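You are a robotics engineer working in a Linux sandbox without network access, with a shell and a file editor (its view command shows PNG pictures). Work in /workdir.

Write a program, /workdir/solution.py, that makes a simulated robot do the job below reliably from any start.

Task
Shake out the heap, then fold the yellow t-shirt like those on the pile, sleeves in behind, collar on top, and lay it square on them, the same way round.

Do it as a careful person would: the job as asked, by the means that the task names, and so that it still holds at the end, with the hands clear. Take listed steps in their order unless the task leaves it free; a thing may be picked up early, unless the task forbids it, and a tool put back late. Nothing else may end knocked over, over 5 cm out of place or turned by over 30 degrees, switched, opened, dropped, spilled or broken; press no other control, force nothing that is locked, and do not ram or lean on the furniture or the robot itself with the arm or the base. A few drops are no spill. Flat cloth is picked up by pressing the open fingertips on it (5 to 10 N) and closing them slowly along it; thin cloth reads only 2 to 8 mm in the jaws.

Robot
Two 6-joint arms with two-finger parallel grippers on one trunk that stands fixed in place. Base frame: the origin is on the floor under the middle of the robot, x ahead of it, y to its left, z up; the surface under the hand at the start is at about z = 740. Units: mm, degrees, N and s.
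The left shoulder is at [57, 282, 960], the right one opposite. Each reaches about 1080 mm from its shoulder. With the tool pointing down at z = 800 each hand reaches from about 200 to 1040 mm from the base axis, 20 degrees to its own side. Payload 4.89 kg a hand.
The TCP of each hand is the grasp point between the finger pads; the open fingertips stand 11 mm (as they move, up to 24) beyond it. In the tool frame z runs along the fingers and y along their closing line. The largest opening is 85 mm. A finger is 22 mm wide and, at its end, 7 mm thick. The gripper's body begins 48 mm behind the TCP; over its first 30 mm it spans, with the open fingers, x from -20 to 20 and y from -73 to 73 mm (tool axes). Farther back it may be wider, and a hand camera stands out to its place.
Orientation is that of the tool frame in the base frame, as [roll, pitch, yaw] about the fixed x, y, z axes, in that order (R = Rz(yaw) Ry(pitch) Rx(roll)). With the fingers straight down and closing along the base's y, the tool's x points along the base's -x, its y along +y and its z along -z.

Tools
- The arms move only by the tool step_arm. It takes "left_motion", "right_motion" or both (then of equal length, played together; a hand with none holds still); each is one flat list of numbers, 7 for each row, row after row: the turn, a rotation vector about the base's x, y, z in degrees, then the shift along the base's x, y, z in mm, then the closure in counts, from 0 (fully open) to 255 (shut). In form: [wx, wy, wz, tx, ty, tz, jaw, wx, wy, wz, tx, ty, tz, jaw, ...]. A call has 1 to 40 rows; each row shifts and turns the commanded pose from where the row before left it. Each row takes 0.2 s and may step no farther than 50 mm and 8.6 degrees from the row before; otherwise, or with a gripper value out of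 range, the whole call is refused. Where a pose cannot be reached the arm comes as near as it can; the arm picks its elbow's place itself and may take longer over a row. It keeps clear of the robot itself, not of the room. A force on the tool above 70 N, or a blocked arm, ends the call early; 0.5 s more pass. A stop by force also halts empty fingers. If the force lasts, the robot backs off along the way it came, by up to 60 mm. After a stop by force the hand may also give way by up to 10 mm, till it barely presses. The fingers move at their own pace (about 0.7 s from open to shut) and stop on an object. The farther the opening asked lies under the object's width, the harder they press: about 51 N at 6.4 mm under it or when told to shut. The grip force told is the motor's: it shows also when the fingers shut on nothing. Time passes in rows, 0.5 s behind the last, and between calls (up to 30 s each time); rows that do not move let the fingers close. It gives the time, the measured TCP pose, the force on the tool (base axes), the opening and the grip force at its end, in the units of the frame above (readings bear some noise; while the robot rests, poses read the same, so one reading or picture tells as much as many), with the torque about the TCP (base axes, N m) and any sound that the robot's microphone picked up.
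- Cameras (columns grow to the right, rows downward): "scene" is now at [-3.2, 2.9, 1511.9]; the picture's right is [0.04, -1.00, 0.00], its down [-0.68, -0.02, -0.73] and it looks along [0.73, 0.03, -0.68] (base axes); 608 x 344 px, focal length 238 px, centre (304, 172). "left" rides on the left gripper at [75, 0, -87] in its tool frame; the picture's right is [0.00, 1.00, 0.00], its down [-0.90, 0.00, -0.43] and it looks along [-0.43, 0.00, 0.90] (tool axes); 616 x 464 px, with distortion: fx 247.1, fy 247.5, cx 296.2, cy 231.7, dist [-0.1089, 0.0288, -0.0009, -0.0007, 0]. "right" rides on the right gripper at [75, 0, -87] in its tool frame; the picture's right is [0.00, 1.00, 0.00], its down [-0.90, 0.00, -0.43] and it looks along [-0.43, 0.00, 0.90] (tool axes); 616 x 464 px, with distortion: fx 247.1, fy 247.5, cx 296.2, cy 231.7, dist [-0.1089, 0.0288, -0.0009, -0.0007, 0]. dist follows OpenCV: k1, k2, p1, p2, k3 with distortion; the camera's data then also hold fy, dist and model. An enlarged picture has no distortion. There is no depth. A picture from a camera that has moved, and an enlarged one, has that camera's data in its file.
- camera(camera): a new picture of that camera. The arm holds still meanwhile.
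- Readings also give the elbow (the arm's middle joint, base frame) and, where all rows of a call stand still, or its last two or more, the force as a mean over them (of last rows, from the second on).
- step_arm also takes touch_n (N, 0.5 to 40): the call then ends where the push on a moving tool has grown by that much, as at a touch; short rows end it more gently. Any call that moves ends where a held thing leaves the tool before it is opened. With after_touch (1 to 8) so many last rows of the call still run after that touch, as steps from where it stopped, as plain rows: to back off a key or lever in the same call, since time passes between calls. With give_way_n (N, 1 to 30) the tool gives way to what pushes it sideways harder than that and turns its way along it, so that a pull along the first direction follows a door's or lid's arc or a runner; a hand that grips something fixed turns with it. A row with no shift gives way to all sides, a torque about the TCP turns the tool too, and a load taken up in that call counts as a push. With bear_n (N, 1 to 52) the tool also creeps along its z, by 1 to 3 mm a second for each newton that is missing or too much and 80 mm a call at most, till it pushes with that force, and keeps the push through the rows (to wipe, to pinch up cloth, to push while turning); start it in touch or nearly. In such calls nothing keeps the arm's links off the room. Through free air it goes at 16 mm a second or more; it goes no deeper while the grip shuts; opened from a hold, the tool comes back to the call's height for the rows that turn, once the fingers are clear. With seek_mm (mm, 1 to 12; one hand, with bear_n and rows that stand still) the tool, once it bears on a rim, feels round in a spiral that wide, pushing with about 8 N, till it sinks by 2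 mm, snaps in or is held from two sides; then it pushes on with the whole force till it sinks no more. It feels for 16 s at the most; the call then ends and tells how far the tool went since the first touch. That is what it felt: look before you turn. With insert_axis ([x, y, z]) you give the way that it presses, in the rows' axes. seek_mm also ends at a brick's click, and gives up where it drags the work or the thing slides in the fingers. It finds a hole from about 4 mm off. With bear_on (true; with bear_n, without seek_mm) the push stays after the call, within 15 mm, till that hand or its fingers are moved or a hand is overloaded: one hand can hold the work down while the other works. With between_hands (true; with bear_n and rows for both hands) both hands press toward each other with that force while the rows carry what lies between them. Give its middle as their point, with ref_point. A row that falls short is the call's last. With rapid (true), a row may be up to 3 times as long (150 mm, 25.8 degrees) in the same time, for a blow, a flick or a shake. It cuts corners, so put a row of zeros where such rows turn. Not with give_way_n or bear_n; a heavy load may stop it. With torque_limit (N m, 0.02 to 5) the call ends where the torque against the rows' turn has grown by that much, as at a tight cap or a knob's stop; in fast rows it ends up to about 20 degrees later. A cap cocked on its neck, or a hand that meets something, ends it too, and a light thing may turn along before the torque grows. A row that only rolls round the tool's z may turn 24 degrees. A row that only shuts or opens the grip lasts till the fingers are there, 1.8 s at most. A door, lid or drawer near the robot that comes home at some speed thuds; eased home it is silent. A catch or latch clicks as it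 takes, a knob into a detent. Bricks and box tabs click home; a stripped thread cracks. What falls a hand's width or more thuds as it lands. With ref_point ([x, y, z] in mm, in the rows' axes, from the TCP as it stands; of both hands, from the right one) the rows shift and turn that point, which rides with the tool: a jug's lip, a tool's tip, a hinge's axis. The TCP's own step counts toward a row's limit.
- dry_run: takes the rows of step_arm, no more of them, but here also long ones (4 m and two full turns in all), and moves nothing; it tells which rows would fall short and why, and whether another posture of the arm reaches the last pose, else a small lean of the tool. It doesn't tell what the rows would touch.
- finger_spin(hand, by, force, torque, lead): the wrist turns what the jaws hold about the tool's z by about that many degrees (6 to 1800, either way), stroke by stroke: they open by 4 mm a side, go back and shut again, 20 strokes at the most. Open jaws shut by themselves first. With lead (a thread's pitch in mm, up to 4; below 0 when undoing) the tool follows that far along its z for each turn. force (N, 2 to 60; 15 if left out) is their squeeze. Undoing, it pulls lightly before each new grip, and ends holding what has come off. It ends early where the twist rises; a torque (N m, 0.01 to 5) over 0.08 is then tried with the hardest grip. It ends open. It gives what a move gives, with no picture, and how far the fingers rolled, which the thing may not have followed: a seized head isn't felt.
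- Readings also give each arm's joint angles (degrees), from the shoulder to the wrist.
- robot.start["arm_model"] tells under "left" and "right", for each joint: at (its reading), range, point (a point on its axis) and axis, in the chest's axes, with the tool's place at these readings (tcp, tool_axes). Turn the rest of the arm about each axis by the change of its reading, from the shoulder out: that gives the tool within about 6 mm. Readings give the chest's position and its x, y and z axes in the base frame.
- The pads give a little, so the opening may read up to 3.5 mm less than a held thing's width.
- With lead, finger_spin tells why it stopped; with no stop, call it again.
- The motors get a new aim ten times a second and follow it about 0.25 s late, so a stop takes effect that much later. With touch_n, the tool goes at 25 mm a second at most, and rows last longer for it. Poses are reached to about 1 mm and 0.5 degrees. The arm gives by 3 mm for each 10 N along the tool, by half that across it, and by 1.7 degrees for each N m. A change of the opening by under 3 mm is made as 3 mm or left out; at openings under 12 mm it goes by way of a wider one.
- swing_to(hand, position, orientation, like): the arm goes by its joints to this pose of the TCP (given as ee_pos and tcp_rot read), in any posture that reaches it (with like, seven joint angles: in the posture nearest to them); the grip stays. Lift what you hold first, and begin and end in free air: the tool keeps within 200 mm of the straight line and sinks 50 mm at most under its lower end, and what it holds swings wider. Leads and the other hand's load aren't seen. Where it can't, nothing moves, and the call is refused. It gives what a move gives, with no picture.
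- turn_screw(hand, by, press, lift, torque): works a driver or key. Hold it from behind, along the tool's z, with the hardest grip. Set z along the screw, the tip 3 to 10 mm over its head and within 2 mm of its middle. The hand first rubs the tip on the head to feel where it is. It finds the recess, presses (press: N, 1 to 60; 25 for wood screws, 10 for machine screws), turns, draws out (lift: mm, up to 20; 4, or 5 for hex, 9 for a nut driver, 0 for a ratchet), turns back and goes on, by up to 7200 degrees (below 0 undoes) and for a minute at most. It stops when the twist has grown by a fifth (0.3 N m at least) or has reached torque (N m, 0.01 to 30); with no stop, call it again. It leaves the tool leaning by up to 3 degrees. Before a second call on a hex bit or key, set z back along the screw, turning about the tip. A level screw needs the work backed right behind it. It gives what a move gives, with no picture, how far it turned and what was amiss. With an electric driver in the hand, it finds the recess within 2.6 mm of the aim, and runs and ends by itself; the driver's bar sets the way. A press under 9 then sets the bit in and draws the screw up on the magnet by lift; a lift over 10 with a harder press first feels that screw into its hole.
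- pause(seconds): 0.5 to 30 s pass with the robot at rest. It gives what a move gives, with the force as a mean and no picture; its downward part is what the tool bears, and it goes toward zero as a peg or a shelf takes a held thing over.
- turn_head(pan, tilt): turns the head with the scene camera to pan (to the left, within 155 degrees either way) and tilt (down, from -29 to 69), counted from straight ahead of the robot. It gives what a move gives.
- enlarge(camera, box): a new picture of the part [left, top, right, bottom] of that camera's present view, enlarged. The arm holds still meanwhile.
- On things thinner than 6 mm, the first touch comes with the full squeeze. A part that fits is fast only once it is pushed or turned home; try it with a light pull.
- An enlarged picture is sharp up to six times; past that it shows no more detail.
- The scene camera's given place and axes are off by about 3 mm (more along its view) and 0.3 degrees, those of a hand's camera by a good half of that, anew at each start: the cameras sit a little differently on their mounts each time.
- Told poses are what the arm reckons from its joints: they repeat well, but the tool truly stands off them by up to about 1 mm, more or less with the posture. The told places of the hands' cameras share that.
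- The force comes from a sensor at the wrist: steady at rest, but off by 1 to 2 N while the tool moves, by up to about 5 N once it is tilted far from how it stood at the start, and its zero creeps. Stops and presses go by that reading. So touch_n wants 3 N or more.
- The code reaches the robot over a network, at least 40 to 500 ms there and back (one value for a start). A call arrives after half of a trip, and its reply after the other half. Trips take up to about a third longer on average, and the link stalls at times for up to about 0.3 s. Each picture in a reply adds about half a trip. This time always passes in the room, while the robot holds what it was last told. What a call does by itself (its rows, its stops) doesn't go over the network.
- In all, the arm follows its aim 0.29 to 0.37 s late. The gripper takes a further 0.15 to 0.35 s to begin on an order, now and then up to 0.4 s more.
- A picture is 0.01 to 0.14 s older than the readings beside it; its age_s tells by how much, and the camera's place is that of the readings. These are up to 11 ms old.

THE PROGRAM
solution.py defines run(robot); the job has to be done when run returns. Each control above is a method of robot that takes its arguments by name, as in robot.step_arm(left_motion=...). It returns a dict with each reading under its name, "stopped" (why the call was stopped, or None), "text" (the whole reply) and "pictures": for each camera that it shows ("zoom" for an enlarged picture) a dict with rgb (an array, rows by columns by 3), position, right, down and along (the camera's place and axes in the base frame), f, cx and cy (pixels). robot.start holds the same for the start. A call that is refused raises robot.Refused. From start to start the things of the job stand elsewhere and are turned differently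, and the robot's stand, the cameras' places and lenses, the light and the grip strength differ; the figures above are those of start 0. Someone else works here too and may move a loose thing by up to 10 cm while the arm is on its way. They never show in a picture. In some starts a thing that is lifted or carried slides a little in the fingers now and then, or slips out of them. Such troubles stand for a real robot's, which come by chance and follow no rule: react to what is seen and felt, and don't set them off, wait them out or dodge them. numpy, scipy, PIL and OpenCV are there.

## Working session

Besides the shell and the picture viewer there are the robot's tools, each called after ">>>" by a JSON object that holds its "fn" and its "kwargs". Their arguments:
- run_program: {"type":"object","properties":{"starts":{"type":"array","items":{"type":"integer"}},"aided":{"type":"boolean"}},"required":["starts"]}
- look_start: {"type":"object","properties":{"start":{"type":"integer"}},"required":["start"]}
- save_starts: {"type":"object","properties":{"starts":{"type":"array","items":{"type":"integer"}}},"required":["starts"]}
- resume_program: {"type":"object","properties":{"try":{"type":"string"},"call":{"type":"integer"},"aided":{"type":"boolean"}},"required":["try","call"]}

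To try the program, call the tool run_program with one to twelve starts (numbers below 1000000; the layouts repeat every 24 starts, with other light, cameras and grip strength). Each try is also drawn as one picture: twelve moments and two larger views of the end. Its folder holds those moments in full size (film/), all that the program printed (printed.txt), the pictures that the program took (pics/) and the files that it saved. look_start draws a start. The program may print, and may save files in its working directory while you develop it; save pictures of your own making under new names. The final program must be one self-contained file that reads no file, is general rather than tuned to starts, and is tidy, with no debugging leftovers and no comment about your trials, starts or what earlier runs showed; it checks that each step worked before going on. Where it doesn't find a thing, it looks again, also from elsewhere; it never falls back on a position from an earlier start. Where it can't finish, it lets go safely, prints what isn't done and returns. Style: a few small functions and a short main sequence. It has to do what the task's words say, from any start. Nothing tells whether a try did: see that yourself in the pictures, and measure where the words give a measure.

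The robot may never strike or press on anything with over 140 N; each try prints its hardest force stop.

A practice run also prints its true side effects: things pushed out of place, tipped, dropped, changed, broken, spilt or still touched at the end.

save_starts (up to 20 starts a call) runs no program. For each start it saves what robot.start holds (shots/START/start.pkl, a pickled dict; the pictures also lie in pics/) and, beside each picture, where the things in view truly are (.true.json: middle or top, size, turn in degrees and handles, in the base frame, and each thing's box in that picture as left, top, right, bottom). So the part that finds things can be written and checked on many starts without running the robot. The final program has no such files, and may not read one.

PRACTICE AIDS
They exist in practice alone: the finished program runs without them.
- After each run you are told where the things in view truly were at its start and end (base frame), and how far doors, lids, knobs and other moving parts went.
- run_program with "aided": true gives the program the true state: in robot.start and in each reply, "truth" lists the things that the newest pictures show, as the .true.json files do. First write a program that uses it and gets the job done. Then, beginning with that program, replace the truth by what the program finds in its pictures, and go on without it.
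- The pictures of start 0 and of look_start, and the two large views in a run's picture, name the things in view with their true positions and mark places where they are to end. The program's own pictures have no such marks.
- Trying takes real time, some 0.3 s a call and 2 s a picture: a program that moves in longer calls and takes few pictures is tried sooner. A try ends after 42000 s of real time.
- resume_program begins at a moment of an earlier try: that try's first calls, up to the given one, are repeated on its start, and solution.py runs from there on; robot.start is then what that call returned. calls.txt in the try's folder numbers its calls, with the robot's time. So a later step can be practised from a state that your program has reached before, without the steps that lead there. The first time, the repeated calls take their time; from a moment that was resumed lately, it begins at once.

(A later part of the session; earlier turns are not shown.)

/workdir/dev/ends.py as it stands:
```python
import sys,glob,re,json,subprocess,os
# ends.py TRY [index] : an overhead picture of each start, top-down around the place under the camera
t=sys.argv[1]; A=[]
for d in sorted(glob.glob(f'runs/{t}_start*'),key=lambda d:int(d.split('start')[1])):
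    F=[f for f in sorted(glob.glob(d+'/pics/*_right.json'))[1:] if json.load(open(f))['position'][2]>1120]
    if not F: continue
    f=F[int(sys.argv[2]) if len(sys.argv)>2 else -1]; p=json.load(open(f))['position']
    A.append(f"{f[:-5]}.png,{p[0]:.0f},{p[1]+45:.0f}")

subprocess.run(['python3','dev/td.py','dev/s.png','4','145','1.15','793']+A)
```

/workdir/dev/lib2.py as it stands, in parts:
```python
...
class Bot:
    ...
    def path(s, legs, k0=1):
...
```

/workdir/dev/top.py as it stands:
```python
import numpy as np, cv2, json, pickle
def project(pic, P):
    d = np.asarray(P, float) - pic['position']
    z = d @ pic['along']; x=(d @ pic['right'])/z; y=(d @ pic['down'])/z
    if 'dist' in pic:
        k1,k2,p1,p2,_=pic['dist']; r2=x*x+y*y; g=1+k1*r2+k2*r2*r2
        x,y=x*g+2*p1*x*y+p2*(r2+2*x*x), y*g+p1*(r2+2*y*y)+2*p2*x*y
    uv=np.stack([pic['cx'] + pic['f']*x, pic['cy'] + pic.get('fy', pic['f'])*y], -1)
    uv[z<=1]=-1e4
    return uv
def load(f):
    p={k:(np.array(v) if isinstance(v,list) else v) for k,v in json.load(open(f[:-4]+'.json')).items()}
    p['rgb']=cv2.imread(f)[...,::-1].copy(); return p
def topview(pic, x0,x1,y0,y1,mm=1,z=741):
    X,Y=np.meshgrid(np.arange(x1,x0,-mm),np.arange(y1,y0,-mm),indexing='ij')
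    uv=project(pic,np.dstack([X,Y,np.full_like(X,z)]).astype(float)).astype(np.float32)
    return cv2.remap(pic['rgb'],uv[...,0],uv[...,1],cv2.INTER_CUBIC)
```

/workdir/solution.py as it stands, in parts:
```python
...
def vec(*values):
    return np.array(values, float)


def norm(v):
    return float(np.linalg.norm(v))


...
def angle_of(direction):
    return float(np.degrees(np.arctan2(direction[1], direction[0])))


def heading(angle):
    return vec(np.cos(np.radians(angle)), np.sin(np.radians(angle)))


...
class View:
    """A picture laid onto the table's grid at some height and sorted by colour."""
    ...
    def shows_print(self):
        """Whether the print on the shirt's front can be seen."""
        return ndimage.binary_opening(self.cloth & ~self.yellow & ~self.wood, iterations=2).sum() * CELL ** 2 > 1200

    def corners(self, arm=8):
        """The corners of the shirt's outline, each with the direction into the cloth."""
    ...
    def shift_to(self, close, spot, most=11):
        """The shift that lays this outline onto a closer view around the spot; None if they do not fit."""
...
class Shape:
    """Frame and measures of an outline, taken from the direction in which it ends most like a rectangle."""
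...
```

>>> {"fn": "run_program", "kwargs": {"starts": [48,50,54,56,59,60,61,62,64,66,67,70], "aided": false}}

```text
start 48: the program ran to its end; ended at 167 s after 104 calls; force stops 0; side effects: none; picture: runs/019_start48/film.png
truly, at the start (base frame, mm): yellow t-shirt middle [802.0, 50.0, 762.0], its own corners (two of the hem, then the upper outer ends) [[755.0, 21.0, 743.0], [805.0, 56.0, 742.0], [842.0, -7.0, 741.0], [744.0, 158.0, 742.0]], the middle of its top edge [843.0, 91.0, 742.0], 22% lying open; folded green t-shirt middle [852.0, -240.0, 771.0], turned -86.0 degrees; folded blue t-shirt middle [865.0, -233.0, 750.0], turned -88.0 degrees
truly, at the end (base frame, mm): yellow t-shirt middle [830.0, -242.0, 793.0], its own corners (two of the hem, then the upper outer ends) [[901.0, -188.0, 787.0], [922.0, -267.0, 788.0], [854.0, -188.0, 792.0], [884.0, -268.0, 802.0]], the middle of its top edge [954.0, -230.0, 784.0], 30% lying open
The shirt lies folded on the pile.

start 50: the program ran to its end; ended at 398 s after 201 calls; force stops 0; side effects: none; picture: runs/019_start50/film.png
truly, at the start (base frame, mm): yellow t-shirt middle [693.0, -56.0, 762.0], its own corners (two of the hem, then the upper outer ends) [[637.0, -57.0, 743.0], [699.0, -52.0, 742.0], [698.0, -126.0, 741.0], [698.0, 67.0, 742.0]], the middle of its top edge [749.0, -42.0, 742.0], 22% lying open; folded green t-shirt middle [692.0, -319.0, 771.0], turned -92.0 degrees; folded blue t-shirt middle [702.0, -317.0, 750.0], turned -94.0 degrees
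truly, at the end (base frame, mm): yellow t-shirt middle [511.0, -17.0, 745.0], its own corners (two of the hem, then the upper outer ends) [[583.0, -54.0, 751.0], [421.0, -275.0, 765.0], [709.0, -126.0, 751.0], [395.0, 234.0, 743.0]], the middle of its top edge [621.0, 115.0, 742.0], 66% lying open; folded green t-shirt middle [692.0, -319.0, 771.0], turned -92.0 degrees; folded blue t-shirt middle [702.0, -317.0, 750.0], turned -94.0 degrees
shake_out: a hand came up empty
Not done: the shirt is not folded and on the pile; the last step tried was shake_out.

start 54: the program ran to its end; ended at 137 s after 88 calls; force stops 0; side effects: none; picture: runs/019_start54/film.png
truly, at the start (base frame, mm): yellow t-shirt middle [685.0, -69.0, 762.0], its own corners (two of the hem, then the upper outer ends) [[632.0, -84.0, 743.0], [690.0, -64.0, 742.0], [708.0, -135.0, 741.0], [660.0, 51.0, 742.0]], the middle of its top edge [736.0, -42.0, 742.0], 22% lying open; folded green t-shirt middle [751.0, -329.0, 771.0], turned -74.0 degrees; folded blue t-shirt middle [761.0, -317.0, 750.0], turned -77.0 degrees
truly, at the end (base frame, mm): yellow t-shirt middle [731.0, -330.0, 795.0], its own corners (two of the hem, then the upper outer ends) [[785.0, -283.0, 791.0], [828.0, -354.0, 785.0], [744.0, -266.0, 803.0], [793.0, -365.0, 804.0]], the middle of its top edge [845.0, -295.0, 783.0], 28% lying open; folded green t-shirt middle [751.0, -330.0, 771.0], turned -74.0 degrees
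The shirt lies folded on the pile.

start 56: the program ran to its end; ended at 140 s after 90 calls; force stops 0; side effects: none; picture: runs/019_start56/film.png
truly, at the start (base frame, mm): yellow t-shirt middle [688.0, 54.0, 762.0], its own corners (two of the hem, then the upper outer ends) [[633.0, 46.0, 743.0], [693.0, 58.0, 742.0], [701.0, -15.0, 741.0], [680.0, 177.0, 742.0]], the middle of its top edge [742.0, 74.0, 742.0], 22% lying open; folded green t-shirt middle [724.0, -216.0, 771.0], turned -101.0 degrees; folded blue t-shirt middle [734.0, -219.0, 750.0], turned -103.0 degrees
truly, at the end (base frame, mm): yellow t-shirt middle [707.0, -210.0, 794.0], its own corners (two of the hem, then the upper outer ends) [[784.0, -181.0, 790.0], [777.0, -288.0, 786.0], [757.0, -173.0, 796.0], [741.0, -270.0, 802.0]], the middle of its top edge [830.0, -223.0, 783.0], 29% lying open
The shirt lies folded on the pile.

start 59: the program ran to its end; ended at 134 s after 88 calls; force stops 0; side effects: none; picture: runs/019_start59/film.png
truly, at the start (base frame, mm): yellow t-shirt middle [786.0, 3.0, 762.0], its own corners (two of the hem, then the upper outer ends) [[748.0, -38.0, 743.0], [787.0, 10.0, 742.0], [840.0, -41.0, 741.0], [700.0, 92.0, 742.0]], the middle of its top edge [814.0, 54.0, 742.0], 22% lying open; folded green t-shirt middle [736.0, -230.0, 771.0], turned -103.0 degrees; folded blue t-shirt middle [745.0, -230.0, 750.0], turned -106.0 degrees
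truly, at the end (base frame, mm): yellow t-shirt middle [723.0, -225.0, 794.0], its own corners (two of the hem, then the upper outer ends) [[811.0, -207.0, 789.0], [789.0, -285.0, 791.0], [765.0, -176.0, 792.0], [761.0, -280.0, 807.0]], the middle of its top edge [843.0, -261.0, 783.0], 29% lying open
The shirt lies folded on the pile.

start 60: the program ran to its end; ended at 148 s after 89 calls; force stops 0; side effects: none; picture: runs/019_start60/film.png
truly, at the start (base frame, mm): yellow t-shirt middle [803.0, 56.0, 762.0], its own corners (two of the hem, then the upper outer ends) [[766.0, 15.0, 743.0], [804.0, 63.0, 742.0], [858.0, 13.0, 741.0], [716.0, 144.0, 742.0]], the middle of its top edge [831.0, 107.0, 742.0], 22% lying open; folded green t-shirt middle [652.0, -235.0, 771.0], turned -96.0 degrees; folded blue t-shirt middle [662.0, -237.0, 750.0], turned -98.0 degrees
truly, at the end (base frame, mm): yellow t-shirt middle [634.0, -235.0, 794.0], its own corners (two of the hem, then the upper outer ends) [[710.0, -171.0, 794.0], [689.0, -307.0, 797.0], [671.0, -185.0, 798.0], [685.0, -275.0, 802.0]], the middle of its top edge [755.0, -258.0, 784.0], 29% lying open; folded green t-shirt middle [652.0, -235.0, 771.0], turned -96.0 degrees; folded blue t-shirt middle [662.0, -237.0, 750.0], turned -98.0 degrees
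The shirt lies folded on the pile.

start 61: the program ran to its end; ended at 148 s after 88 calls; force stops 0; side effects: none; picture: runs/019_start61/film.png
truly, at the start (base frame, mm): yellow t-shirt middle [786.0, 4.0, 762.0], its own corners (two of the hem, then the upper outer ends) [[745.0, -34.0, 743.0], [788.0, 11.0, 742.0], [837.0, -44.0, 741.0], [708.0, 99.0, 742.0]], the middle of its top edge [818.0, 52.0, 742.0], 22% lying open; folded green t-shirt middle [655.0, -227.0, 771.0], turned -100.0 degrees; folded blue t-shirt middle [665.0, -230.0, 750.0], turned -102.0 degrees
truly, at the end (base frame, mm): yellow t-shirt middle [639.0, -227.0, 794.0], its own corners (two of the hem, then the upper outer ends) [[725.0, -191.0, 787.0], [711.0, -298.0, 787.0], [692.0, -193.0, 791.0], [658.0, -277.0, 796.0]], the middle of its top edge [763.0, -234.0, 783.0], 30% lying open; folded green t-shirt middle [655.0, -227.0, 771.0], turned -100.0 degrees; folded blue t-shirt middle [665.0, -230.0, 750.0], turned -102.0 degrees
The shirt lies folded on the pile.

start 62: the program ran to its end; ended at 166 s after 105 calls; force stops 0; side effects: none; picture: runs/019_start62/film.png
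truly, at the start (base frame, mm): yellow t-shirt middle [733.0, 43.0, 762.0], its own corners (two of the hem, then the upper outer ends) [[689.0, 8.0, 743.0], [736.0, 49.0, 742.0], [779.0, -10.0, 741.0], [664.0, 145.0, 742.0]], the middle of its top edge [770.0, 87.0, 742.0], 22% lying open; folded green t-shirt middle [810.0, -240.0, 771.0], turned -87.0 degrees; folded blue t-shirt middle [821.0, -235.0, 750.0], turned -90.0 degrees
truly, at the end (base frame, mm): yellow t-shirt middle [790.0, -241.0, 794.0], its own corners (two of the hem, then the upper outer ends) [[863.0, -185.0, 786.0], [869.0, -278.0, 786.0], [821.0, -185.0, 792.0], [849.0, -278.0, 804.0]], the middle of its top edge [913.0, -231.0, 783.0], 30% lying open
The shirt lies folded on the pile.

start 64: the program ran to its end; ended at 177 s after 104 calls; force stops 0; side effects: none; picture: runs/019_start64/film.png
truly, at the start (base frame, mm): yellow t-shirt middle [768.0, 14.0, 762.0], its own corners (two of the hem, then the upper outer ends) [[726.0, -22.0, 743.0], [771.0, 20.0, 742.0], [816.0, -37.0, 741.0], [695.0, 113.0, 742.0]], the middle of its top edge [803.0, 60.0, 742.0], 22% lying open; folded green t-shirt middle [869.0, -237.0, 771.0], turned -91.0 degrees; folded blue t-shirt middle [879.0, -235.0, 750.0], turned -93.0 degrees
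truly, at the end (base frame, mm): yellow t-shirt middle [842.0, -231.0, 794.0], its own corners (two of the hem, then the upper outer ends) [[929.0, -181.0, 788.0], [917.0, -320.0, 793.0], [885.0, -190.0, 792.0], [883.0, -275.0, 799.0]], the middle of its top edge [964.0, -235.0, 783.0], 30% lying open
The shirt lies folded on the pile.

start 66: the program ran to its end; ended at 211 s after 104 calls; force stops 0; side effects: none; picture: runs/019_start66/film.png
truly, at the start (base frame, mm): yellow t-shirt middle [833.0, 68.0, 762.0], its own corners (two of the hem, then the upper outer ends) [[791.0, 31.0, 743.0], [835.0, 74.0, 742.0], [882.0, 18.0, 741.0], [758.0, 165.0, 742.0]], the middle of its top edge [867.0, 114.0, 742.0], 22% lying open
truly, at the end (base frame, mm): yellow t-shirt middle [849.0, -220.0, 794.0], its own corners (two of the hem, then the upper outer ends) [[921.0, -204.0, 793.0], [914.0, -285.0, 789.0], [895.0, -174.0, 796.0], [890.0, -274.0, 804.0]], the middle of its top edge [971.0, -244.0, 783.0], 30% lying open
The shirt lies folded on the pile.

start 67: the program ran to its end; ended at 135 s after 88 calls; force stops 0; side effects: none; picture: runs/019_start67/film.png
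truly, at the start (base frame, mm): yellow t-shirt middle [685.0, -108.0, 762.0], its own corners (two of the hem, then the upper outer ends) [[640.0, -141.0, 743.0], [688.0, -102.0, 742.0], [729.0, -163.0, 741.0], [619.0, -4.0, 742.0]], the middle of its top edge [723.0, -65.0, 742.0], 22% lying open; folded green t-shirt middle [653.0, -347.0, 771.0], turned -95.0 degrees; folded blue t-shirt middle [663.0, -348.0, 750.0], turned -97.0 degrees
truly, at the end (base frame, mm): yellow t-shirt middle [637.0, -344.0, 794.0], its own corners (two of the hem, then the upper outer ends) [[724.0, -312.0, 789.0], [717.0, -402.0, 787.0], [668.0, -303.0, 797.0], [676.0, -393.0, 800.0]], the middle of its top edge [757.0, -347.0, 783.0], 29% lying open; folded green t-shirt middle [653.0, -347.0, 771.0], turned -95.0 degrees; folded blue t-shirt middle [663.0, -348.0, 750.0], turned -97.0 degrees
The shirt lies folded on the pile.

start 70: the program ran to its end; ended at 204 s after 104 calls; force stops 0; side effects: none; picture: runs/019_start70/film.png
truly, at the start (base frame, mm): yellow t-shirt middle [795.0, 25.0, 762.0], its own corners (two of the hem, then the upper outer ends) [[749.0, -5.0, 743.0], [798.0, 32.0, 742.0], [836.0, -31.0, 741.0], [735.0, 133.0, 742.0]], the middle of its top edge [836.0, 67.0, 742.0], 22% lying open; folded green t-shirt middle [924.0, -241.0, 771.0], turned -100.0 degrees
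truly, at the end (base frame, mm): yellow t-shirt middle [907.0, -239.0, 794.0], its own corners (two of the hem, then the upper outer ends) [[988.0, -197.0, 786.0], [979.0, -290.0, 790.0], [951.0, -190.0, 792.0], [941.0, -291.0, 808.0]], the middle of its top edge [1028.0, -257.0, 783.0], 29% lying open
The shirt lies folded on the pile.
```

```bash
cd /workdir; md5sum solution.py dev/main.py; ls runs/019_start50 runs/019_start50/pics | head -150 | tr '\n' ' '; echo; cat runs/019_start50/printed.txt; cut -c1-150 runs/019_start50/calls.txt | head -90; python3 dev/ends.py 019
```

```text
fd1068c30da066d3e5c8adb9e7942927  solution.py
fd1068c30da066d3e5c8adb9e7942927  dev/main.py
runs/019_start50: calls.txt film film.png pics printed.txt solution.py  runs/019_start50/pics: 000_left.json 000_left.png 000_right.json 000_right.png 000_scene.json 000_scene.png 002_zoom.json 002_zoom.png 003_zoom.json 003_zoom.png 004_zoom.json 004_zoom.png 007_left.json 007_left.png 008_zoom.json 008_zoom.png 013_zoom.json 013_zoom.png 014_zoom.json 014_zoom.png 017_right.json 017_right.png 030_zoom.json 030_zoom.png 031_zoom.json 031_zoom.png 032_zoom.json 032_zoom.png 035_left.json 035_left.png 036_right.json 036_right.png 046_zoom.json 046_zoom.png 047_zoom.json 047_zoom.png 048_zoom.json 048_zoom.png 050_left.json 050_left.png 051_right.json 051_right.png 061_zoom.json 061_zoom.png 062_zoom.json 062_zoom.png 063_zoom.json 063_zoom.png 066_left.json 066_left.png 067_right.json 067_right.png 076_zoom.json 076_zoom.png 077_zoom.json 077_zoom.png 079_zoom.json 079_zoom.png 081_left.json 081_left.png 082_right.json 082_right.png 091_zoom.json 091_zoom.png 092_zoom.json 092_zoom.png 093_zoom.json 093_zoom.png 096_left.json 096_left.png 102_zoom.json 102_zoom.png 103_zoom.json 103_zoom.png 104_zoom.json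 104_zoom.png 106_left.json 106_left.png 111_zoom.json 111_zoom.png 112_zoom.json 112_zoom.png 115_right.json 115_right.png 126_zoom.json 126_zoom.png 127_zoom.json 127_zoom.png 128_zoom.json 128_zoom.png 130_left.json 130_left.png 135_zoom.json 135_zoom.png 136_zoom.json 136_zoom.png 138_right.json 138_right.png 149_zoom.json 149_zoom.png 150_zoom.json 150_zoom.png 151_zoom.json 151_zoom.png 153_left.json 153_left.png 158_zoom.json 158_zoom.png 159_zoom.json 159_zoom.png 161_right.json 161_right.png 172_zoom.json 172_zoom.png 173_zoom.json 173_zoom.png 174_zoom.json 174_zoom.png 176_left.json 176_left.png 180_zoom.json 180_zoom.png 181_zoom.json 181_zoom.png 184_right.json 184_right.png 194_zoom.json 194_zoom.png 195_zoom.json 195_zoom.png 196_zoom.json 196_zoom.png 198_left.json 198_left.png 203_zoom.json 203_zoom.png 204_zoom.json 204_zoom.png 206_right.json 206_right.png 216_zoom.json 
shake_out: a hand came up empty
Not done: the shirt is not folded and on the pile; the last step tried was shake_out.
1 1.6 s step_arm
2 2.0 s enlarge
3 2.7 s enlarge
4 3.4 s enlarge
5 5.8 s step_arm
6 6.3 s camera
7 7.1 s enlarge
8 9.1 s step_arm
9 11.6 s step_arm
10 14.6 s step_arm
11 15.0 s enlarge
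12 15.7 s enlarge
13 18.4 s step_arm
14 18.8 s camera
15 20.8 s step_arm
16 24.2 s step_arm
17 29.7 s step_arm
18 31.7 s step_arm
19 35.0 s step_arm
20 39.0 s step_arm
21 41.0 s step_arm
22 43.9 s step_arm
23 44.3 s enlarge
24 45.0 s enlarge
25 45.7 s enlarge
26 49.1 s step_arm
27 49.5 s camera
28 50.2 s camera
29 52.3 s step_arm
30 54.9 s step_arm
31 58.9 s step_arm
32 62.8 s step_arm
33 64.8 s step_arm
34 67.8 s step_arm
35 68.3 s enlarge
36 69.0 s enlarge
37 69.6 s enlarge
38 72.2 s step_arm
39 72.6 s camera
40 73.3 s camera
41 75.5 s step_arm
42 78.0 s step_arm
43 81.7 s step_arm
44 86.4 s step_arm
45 88.4 s step_arm
46 91.6 s step_arm
47 92.0 s enlarge
48 92.6 s enlarge
49 93.3 s enlarge
50 96.3 s step_arm
51 96.8 s camera
52 97.4 s camera
53 99.7 s step_arm
54 102.2 s step_arm
55 106.6 s step_arm
56 111.0 s step_arm
57 113.0 s step_arm
58 116.0 s step_arm
59 116.3 s enlarge
60 117.0 s enlarge
61 117.7 s enlarge
62 120.1 s step_arm
63 120.5 s camera
64 121.1 s camera
65 123.3 s step_arm
66 125.8 s step_arm
67 129.7 s step_arm
68 133.5 s step_arm
69 135.6 s step_arm
70 139.3 s step_arm
71 139.8 s enlarge
72 140.4 s enlarge
73 141.1 s enlarge
74 143.1 s step_arm
75 143.5 s camera
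76 145.4 s step_arm
77 147.9 s step_arm
78 150.9 s step_arm
79 153.8 s step_arm
80 154.2 s enlarge
81 154.9 s enlarge
82 155.5 s enlarge
83 157.8 s step_arm
84 158.2 s camera
85 160.3 s step_arm
86 162.8 s step_arm
87 165.6 s step_arm
88 166.0 s enlarge
89 166.6 s enlarge
90 169.1 s step_arm
```

View /workdir/runs/019_start50/film.png

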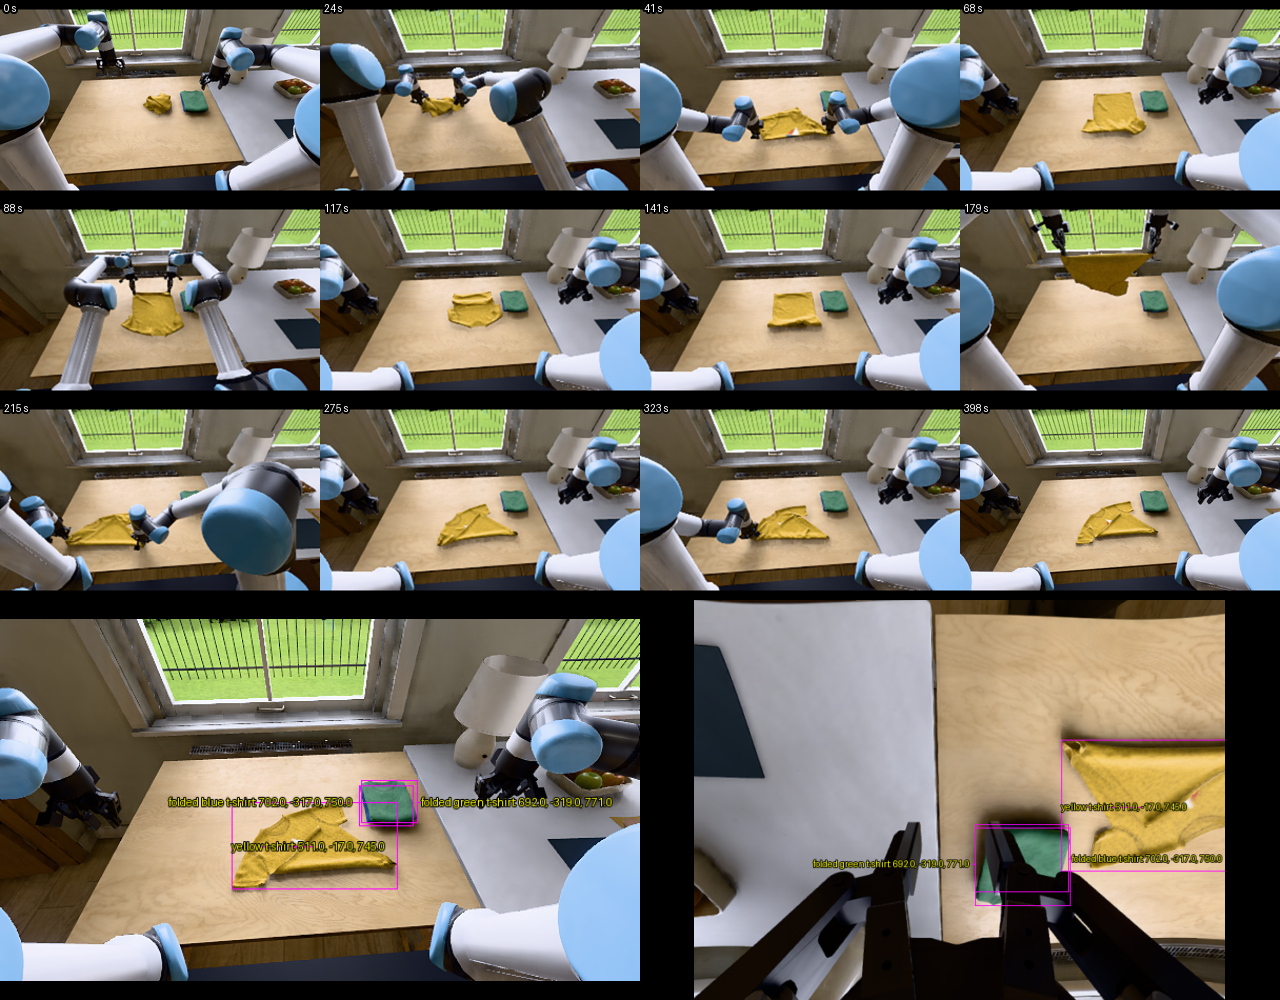

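```bash
cd /workdir; cat > /tmp/sh.py <<'E'
import sys,glob,cv2,numpy as np
d=sys.argv[1]; ids=sys.argv[2:]
ims=[]
for i in ids:
    f=glob.glob(f'{d}/pics/{int(i):03d}_*.png')[0]; im=cv2.imread(f)
    s=min(480/im.shape[1],360/im.shape[0]); im=cv2.resize(im,None,fx=s,fy=s,interpolation=cv2.INTER_AREA)
    c=np.zeros((360,480,3),np.uint8); c[:im.shape[0],:im.shape[1]]=im; cv2.putText(c,f.split('/')[-1],(4,16),0,0.55,(0,0,255),2); ims.append(c)
while len(ims)%3: ims.append(np.zeros((360,480,3),np.uint8))
cv2.imwrite('dev/s2.png',np.vstack([np.hstack(ims[i:i+3]) for i in range(0,len(ims),3)]))
E
python3 /tmp/sh.py runs/019_start50 4 7 14 17 32 35 36 48 50 51 63 79
cat > /tmp/shp.py <<'E'
import sys,glob,json,numpy as np
sys.path[:0]=['/workdir','/workdir/dev']
import solution as S
from top import load
d=sys.argv[1]
for i in sys.argv[2:]:
    f=glob.glob(f'{d}/pics/{int(i):03d}_*.png')[0]; v=S.View(load(f)); s=S.Shape(v.points)
    print(i,f'ang {S.angle_of(s.axis):.1f} near {s.near:.0f} far {s.far:.0f} mid {s.middle:.0f} length {s.length:.0f} width {s.width:.0f} span {s.span:.0f} fill {s.fill:.2f} print {v.shows_print()}')
E
python3 /tmp/shp.py runs/019_start50 32 48 63 79 93 104 128
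```

```text
32 ang 26.0 near 255 far 608 mid -167 length 353 width 319 span 370 fill 0.87 print False
48 ang 0.1 near 410 far 811 mid -11 length 401 width 310 span 386 fill 0.95 print False
63 ang 16.0 near 402 far 850 mid -157 length 448 width 314 span 372 fill 0.91 print False
79 ang 6.5 near 461 far 809 mid -86 length 348 width 328 span 369 fill 0.87 print False
93 ang -0.6 near 471 far 814 mid -5 length 343 width 318 span 328 fill 0.95 print False
104 ang -0.8 near 470 far 813 mid -2 length 344 width 317 span 325 fill 0.95 print False
128 ang 4.0 near 385 far 627 mid 29 length 243 width 363 span 449 fill 0.75 print False
```

View /workdir/dev/s2.png

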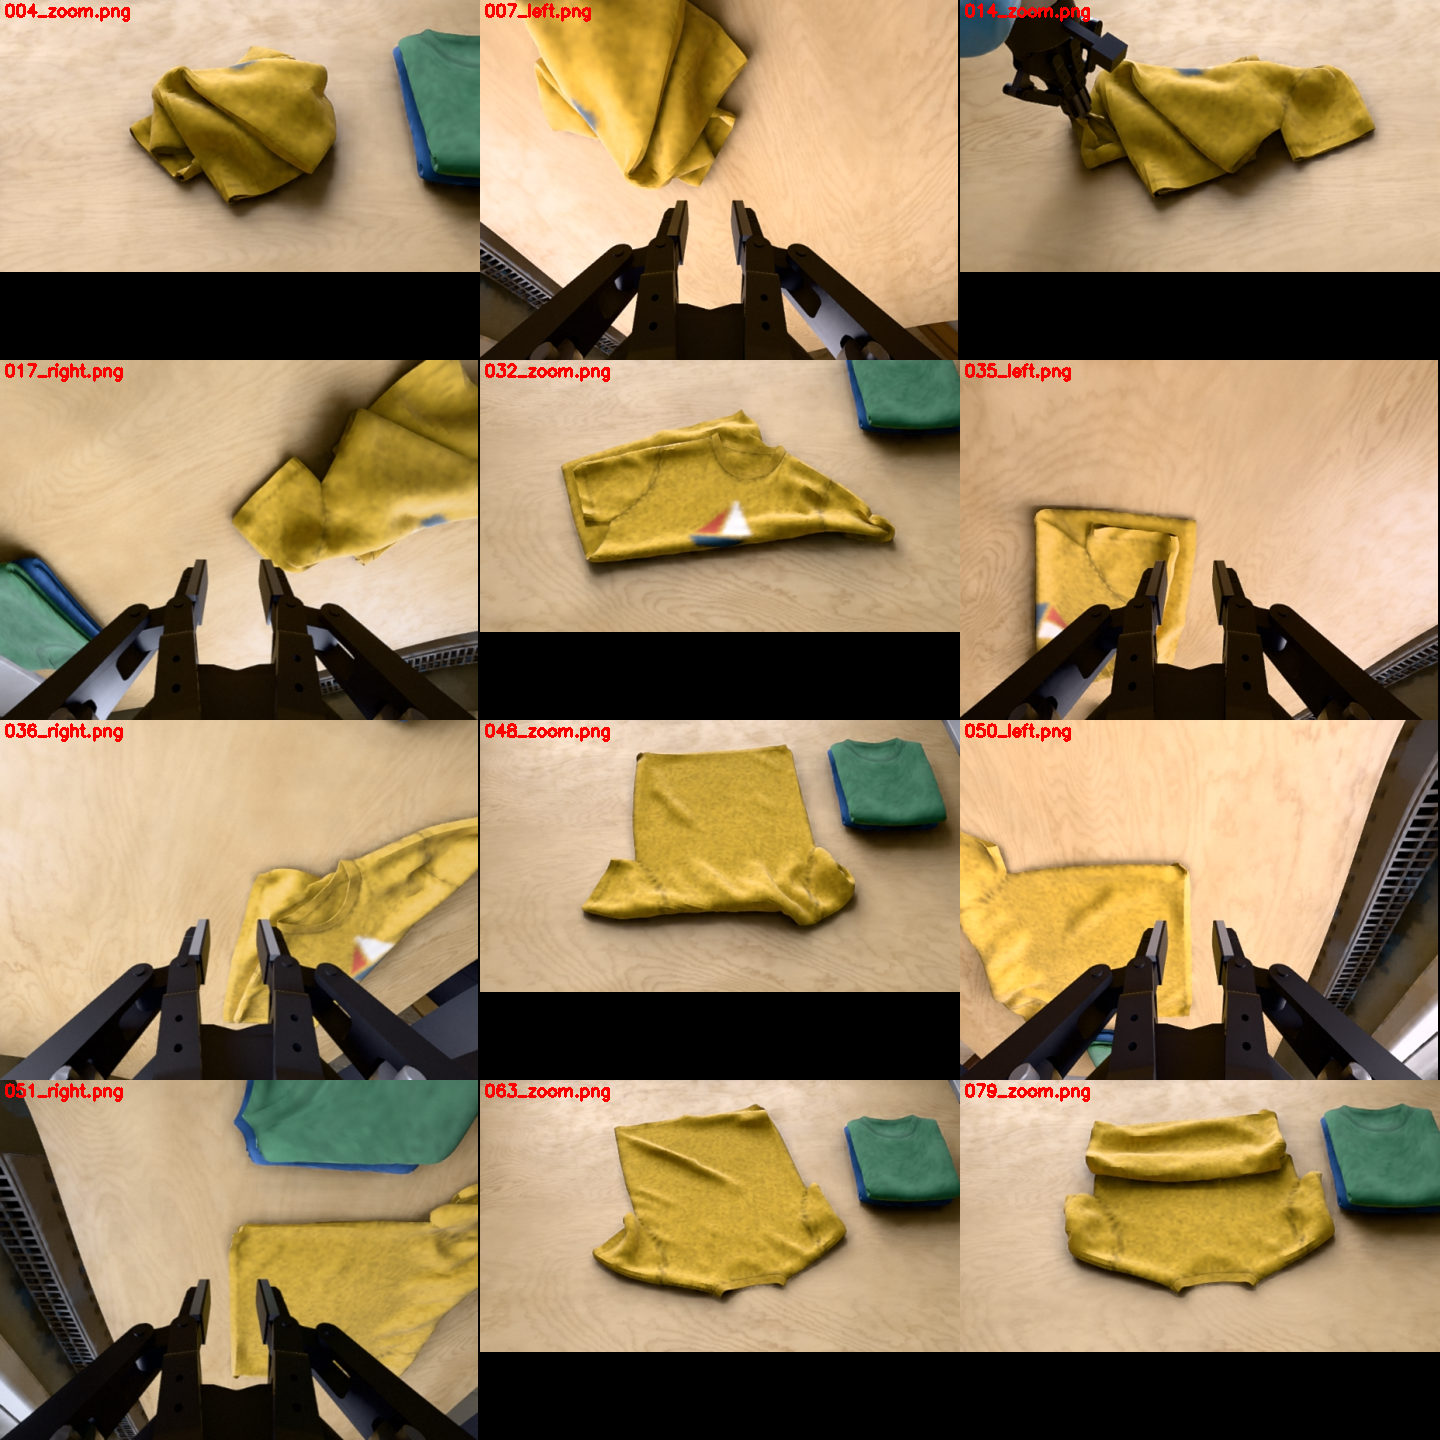

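View /workdir/dev/s.png

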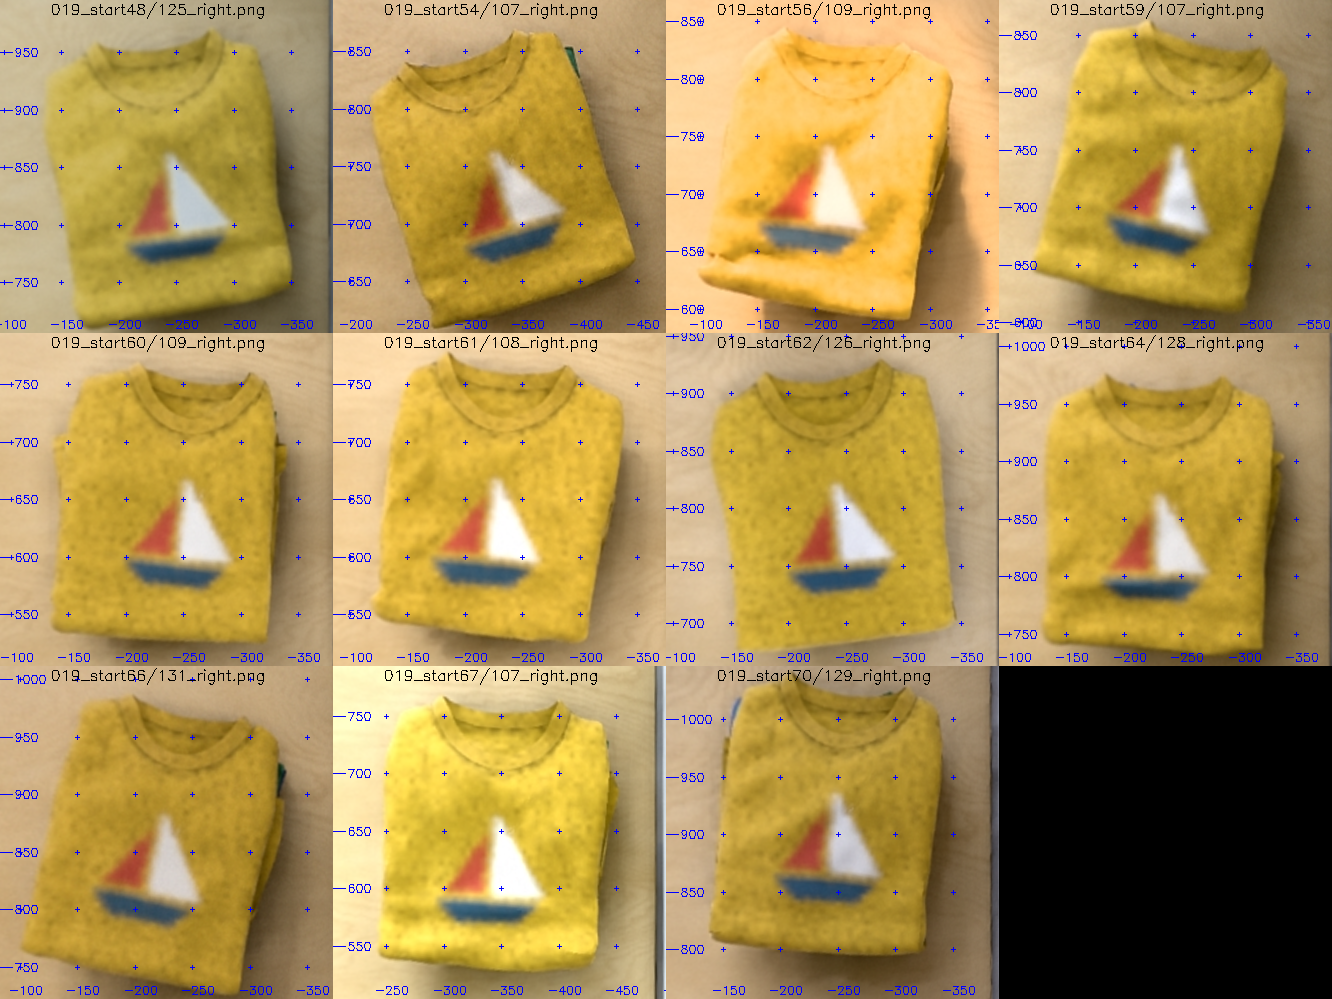

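```bash
cd /workdir; ls runs/019_start50/film; python3 - <<'E'
import cv2,glob,numpy as np
F=sorted(glob.glob('runs/019_start50/film/*.png'))
print([(f,cv2.imread(f).shape) for f in F])
ims=[cv2.resize(cv2.imread(f)[40:280,160:480],None,fx=2.2,fy=2.2,interpolation=cv2.INTER_CUBIC) for f in [F[1],F[2],F[4],F[5]]]
cv2.imwrite('dev/s2.png',np.vstack([np.hstack(ims[:2]),np.hstack(ims[2:])]))
E
cat dev/top.py | head -30
```

```text
00_0s.png
01_24s.png
02_41s.png
03_68s.png
04_88s.png
05_117s.png
06_141s.png
07_179s.png
08_215s.png
09_275s.png
10_323s.png
11_398s.png
[('runs/019_start50/film/00_0s.png', (400, 640, 3)), ('runs/019_start50/film/01_24s.png', (400, 640, 3)), ('runs/019_start50/film/02_41s.png', (400, 640, 3)), ('runs/019_start50/film/03_68s.png', (400, 640, 3)), ('runs/019_start50/film/04_88s.png', (400, 640, 3)), ('runs/019_start50/film/05_117s.png', (400, 640, 3)), ('runs/019_start50/film/06_141s.png', (400, 640, 3)), ('runs/019_start50/film/07_179s.png', (400, 640, 3)), ('runs/019_start50/film/08_215s.png', (400, 640, 3)), ('runs/019_start50/film/09_275s.png', (400, 640, 3)), ('runs/019_start50/film/10_323s.png', (400, 640, 3)), ('runs/019_start50/film/11_398s.png', (400, 640, 3))]
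import numpy as np, cv2, json, pickle
def project(pic, P):
    d = np.asarray(P, float) - pic['position']
    z = d @ pic['along']; x=(d @ pic['right'])/z; y=(d @ pic['down'])/z
    if 'dist' in pic:
        k1,k2,p1,p2,_=pic['dist']; r2=x*x+y*y; g=1+k1*r2+k2*r2*r2
        x,y=x*g+2*p1*x*y+p2*(r2+2*x*x), y*g+p1*(r2+2*y*y)+2*p2*x*y
    uv=np.stack([pic['cx'] + pic['f']*x, pic['cy'] + pic.get('fy', pic['f'])*y], -1)
    uv[z<=1]=-1e4
    return uv
def load(f):
    p={k:(np.array(v) if isinstance(v,list) else v) for k,v in json.load(open(f[:-4]+'.json')).items()}
    p['rgb']=cv2.imread(f)[...,::-1].copy(); return p
def topview(pic, x0,x1,y0,y1,mm=1,z=741):
    X,Y=np.meshgrid(np.arange(x1,x0,-mm),np.arange(y1,y0,-mm),indexing='ij')
    uv=project(pic,np.dstack([X,Y,np.full_like(X,z)]).astype(float)).astype(np.float32)
    return cv2.remap(pic['rgb'],uv[...,0],uv[...,1],cv2.INTER_CUBIC)
```

View /workdir/dev/s2.png

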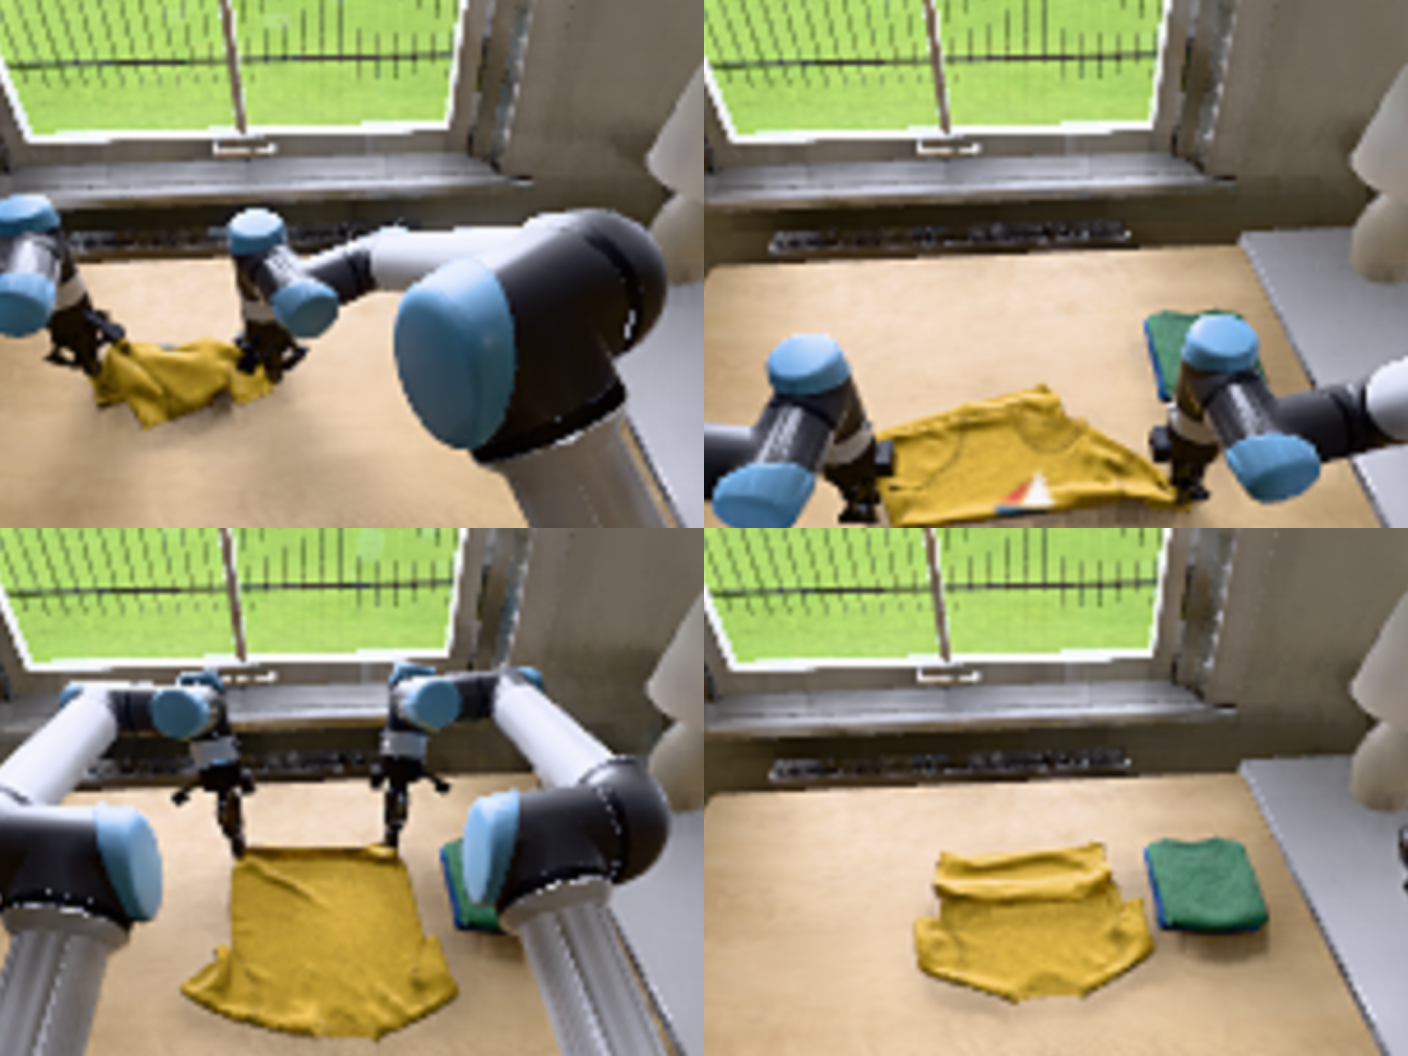

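```bash
cd /workdir; cat > dev/c1.py <<'E'
import sys,glob,json,re,numpy as np
sys.path[:0]=['/workdir','/workdir/dev']
import solution as S
from top import load
from solution import vec,norm,heading,View
TR={}
for n in range(24):
    try: T=json.load(open(f'shots/{n}/pics/000_scene.true.json'))['things']
    except Exception as e: continue
    t=[t for t in T if 'yellow' in t['name']][0]; TR[n]=vec(*t['own_corners'][3][:2])
for pat in sys.argv[1:]:
  for d in sorted(glob.glob(f'runs/{pat}'),key=lambda d:(d[:8],int(d.split('start')[1]))):
    n=int(d.split('start')[1])%24
    L=[f for f in sorted(glob.glob(d+'/pics/*_left.png')) if '000_' not in f]
    if not L: continue
    f=L[0]; i=int(f.split('/')[-1][:3]); Z=[z for z in sorted(glob.glob(d+'/pics/*_zoom.png')) if int(z.split('/')[-1][:3])<i][-1]
    v=View(load(Z)); tip,inw=max(v.corners(),key=lambda c:c[0]@heading(115))
    c=View(load(f)); C=c.corners(); alike=[k for k in C if norm(k[0]-tip)<24 and k[1]@inw>0.7]
    ch=min(alike or [(tip,inw)],key=lambda k:norm(k[0]-tip)); t=TR.get(n,tip*np.nan)
    print(d[5:],n,'scene err',(tip-t).round(),f'{S.angle_of(inw):.0f}','| chosen err',(ch[0]-t).round(),f'{S.angle_of(ch[1]):.0f}','alike',len(alike),'shift',v.shift_to(c,tip),'| near',[((k[0]-t).round().tolist(),round(S.angle_of(k[1]))) for k in C if norm(k[0]-t)<35])
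E
python3 dev/c1.py '019_*' '018_*' '017_*' '016_*'
```

```text
019_start48 0 scene err [8. 4.] -83 | chosen err [-7.  4.] -75 alike 1 shift [-12.   0.] | near [([-7.0, 4.0], -75)]
019_start50 2 scene err [-40. -14.] -26 | chosen err [-40. -14.] -26 alike 0 shift [4. 6.] | near [([-6.0, 12.0], -94)]
019_start54 6 scene err [4. 1.] -93 | chosen err [-6.  5.] -90 alike 1 shift [-8.  4.] | near [([-6.0, 5.0], -90)]
019_start56 8 scene err [4. 6.] -100 | chosen err [-10.   3.] -90 alike 1 shift [-10.  -2.] | near [([-10.0, 3.0], -90)]
019_start59 11 scene err [7. 5.] -66 | chosen err [-11.  -3.] -48 alike 1 shift [-10.   0.] | near [([-11.0, -3.0], -48)]
019_start60 12 scene err [-7. -1.] -73 | chosen err [-9. -1.] -51 alike 1 shift [6. 4.] | near [([-9.0, -1.0], -51)]
019_start61 13 scene err [3. 4.] -68 | chosen err [-7. -1.] -61 alike 1 shift [-6. -4.] | near [([-7.0, -1.0], -61)]
019_start62 14 scene err [-9.  1.] -65 | chosen err [-13.   1.] -59 alike 1 shift [-2.  0.] | near [([-13.0, 1.0], -59)]
019_start64 16 scene err [6. 5.] -74 | chosen err [-8. -0.] -60 alike 1 shift [-10.  -2.] | near [([-8.0, -0.0], -60)]
019_start66 18 scene err [6. 7.] -76 | chosen err [-9. -2.] -55 alike 1 shift [-4. -4.] | near [([-9.0, -2.0], -55)]
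019_start67 19 scene err [-3. -2.] -80 | chosen err [-6. -1.] -73 alike 1 shift [0. 2.] | near [([-6.0, -1.0], -73)]
019_start70 22 scene err [ 3. -2.] -87 | chosen err [-8.  3.] -72 alike 1 shift [-4.  6.] | near [([-8.0, 3.0], -72)]
018_start25 1 scene err [-3.  2.] -65 | chosen err [-7.  1.] -57 alike 1 shift [-2.  2.] | near [([-7.0, 1.0], -57)]
018_start27 3 scene err [-6. -2.] -98 | chosen err [-8.  6.] -90 alike 1 shift [2. 6.] | near [([-8.0, 6.0], -90)]
018_start28 4 scene err [0. 1.] -91 | chosen err [-4.  3.] -84 alike 1 shift [-2.  2.] | near [([-4.0, 3.0], -84)]
018_start29 5 scene err [4. 6.] -93 | chosen err [-11.   2.] -72 alike 1 shift [-6. -4.] | near [([-11.0, 2.0], -72)]
018_start31 7 scene err [-2. -3.] -84 | chosen err [-7. -2.] -63 alike 1 shift [4. 2.] | near [([-7.0, -2.0], -63)]
018_start33 9 scene err [6. 7.] -69 | chosen err [-4.  3.] -71 alike 1 shift [-12.  -4.] | near [([-4.0, 3.0], -71)]
018_start34 10 scene err [ 0. -6.] -104 | chosen err [-6.  4.] -90 alike 1 shift [0. 8.] | near [([-6.0, 4.0], -90)]
018_start39 15 scene err [6. 4.] -97 | chosen err [-6.  4.] -93 alike 1 shift [-10.   0.] | near [([-6.0, 4.0], -93)]
018_start41 17 scene err [-2.  4.] -94 | chosen err [-8.  2.] -87 alike 1 shift [-2. -2.] | near [([-8.0, 2.0], -87)]
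018_start44 20 scene err [9. 4.] -112 | chosen err [-6.  7.] -101 alike 1 shift [-10.   2.] | near [([-6.0, 7.0], -101)]
018_start45 21 scene err [-1.  5.] -95 | chosen err [-5.  3.] -90 alike 1 shift [-2. -2.] | near [([-5.0, 3.0], -90)]
018_start47 23 scene err [ 3. -2.] -81 | chosen err [-10.   2.] -64 alike 1 shift [-6.  6.] | near [([-10.0, 2.0], -64)]
017_start24 0 scene err [ 2. -2.] -83 | chosen err [-7.  3.] -73 alike 1 shift [-4.  6.] | near [([-7.0, 3.0], -73)]
017_start26 2 scene err [-14.  15.] -103 | chosen err [1. 4.] -115 alike 1 shift [10. -8.] | near [([1.0, 4.0], -115)]
017_start30 6 scene err [-2.  4.] -93 | chosen err [-2.  6.] -92 alike 1 shift [0. 2.] | near [([-2.0, 6.0], -92)]
017_start31 7 scene err [-2. -3.] -84 | chosen err [-3.  0.] -73 alike 1 shift [4. 2.] | near [([-3.0, 0.0], -73)]
017_start32 8 scene err [6. 7.] -99 | chosen err [-10.   3.] -90 alike 1 shift [-12.  -4.] | near [([-10.0, 3.0], -90)]
017_start33 9 scene err [6. 7.] -69 | chosen err [-4.  3.] -71 alike 1 shift [-12.  -4.] | near [([-4.0, 3.0], -71)]
017_start35 11 scene err [ 8. -0.] -78 | chosen err [-9. -1.] -56 alike 1 shift [-4.  4.] | near [([-9.0, -1.0], -56)]
017_start36 12 scene err [3. 1.] -64 | chosen err [-5. -1.] -57 alike 1 shift [-6.  0.] | near [([-5.0, -1.0], -57)]
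017_start37 13 scene err [ 4. -4.] -80 | chosen err [-9. -2.] -57 alike 1 shift [-4.  6.] | near [([-9.0, -2.0], -57)]
017_start41 17 scene err [-2.  4.] -94 | chosen err [-6.  2.] -90 alike 1 shift [-2. -2.] | near [([-6.0, 2.0], -90)]
017_start43 19 scene err [ 5. -0.] -86 | chosen err [-10.  -1.] -62 alike 1 shift [-4.  2.] | near [([-10.0, -1.0], -62)]
017_start46 22 scene err [7. 7.] -91 | chosen err [-6.  3.] -74 alike 1 shift [-2. -2.] | near [([-6.0, 3.0], -74)]
016_start27 3 scene err [-6. -1.] -97 | chosen err [-6.  6.] -96 alike 1 shift [2. 6.] | near [([-6.0, 6.0], -96)]
016_start31 7 scene err [-2. -3.] -84 | chosen err [-3.  0.] -74 alike 1 shift [4. 4.] | near [([-3.0, 0.0], -74)]
016_start34 10 scene err [ 0. -6.] -103 | chosen err [-6.  4.] -91 alike 1 shift [0. 8.] | near [([-6.0, 4.0], -91)]
016_start36 12 scene err [3. 1.] -64 | chosen err [-7. -3.] -52 alike 1 shift [-6.  0.] | near [([-7.0, -3.0], -52)]
016_start44 20 scene err [9. 4.] -112 | chosen err [-3.  6.] -107 alike 1 shift [-10.   2.] | near [([-3.0, 6.0], -107)]
016_start46 22 scene err [5. 7.] -87 | chosen err [-8.  3.] -70 alike 1 shift [-4. -2.] | near [([-8.0, 3.0], -70)]
```

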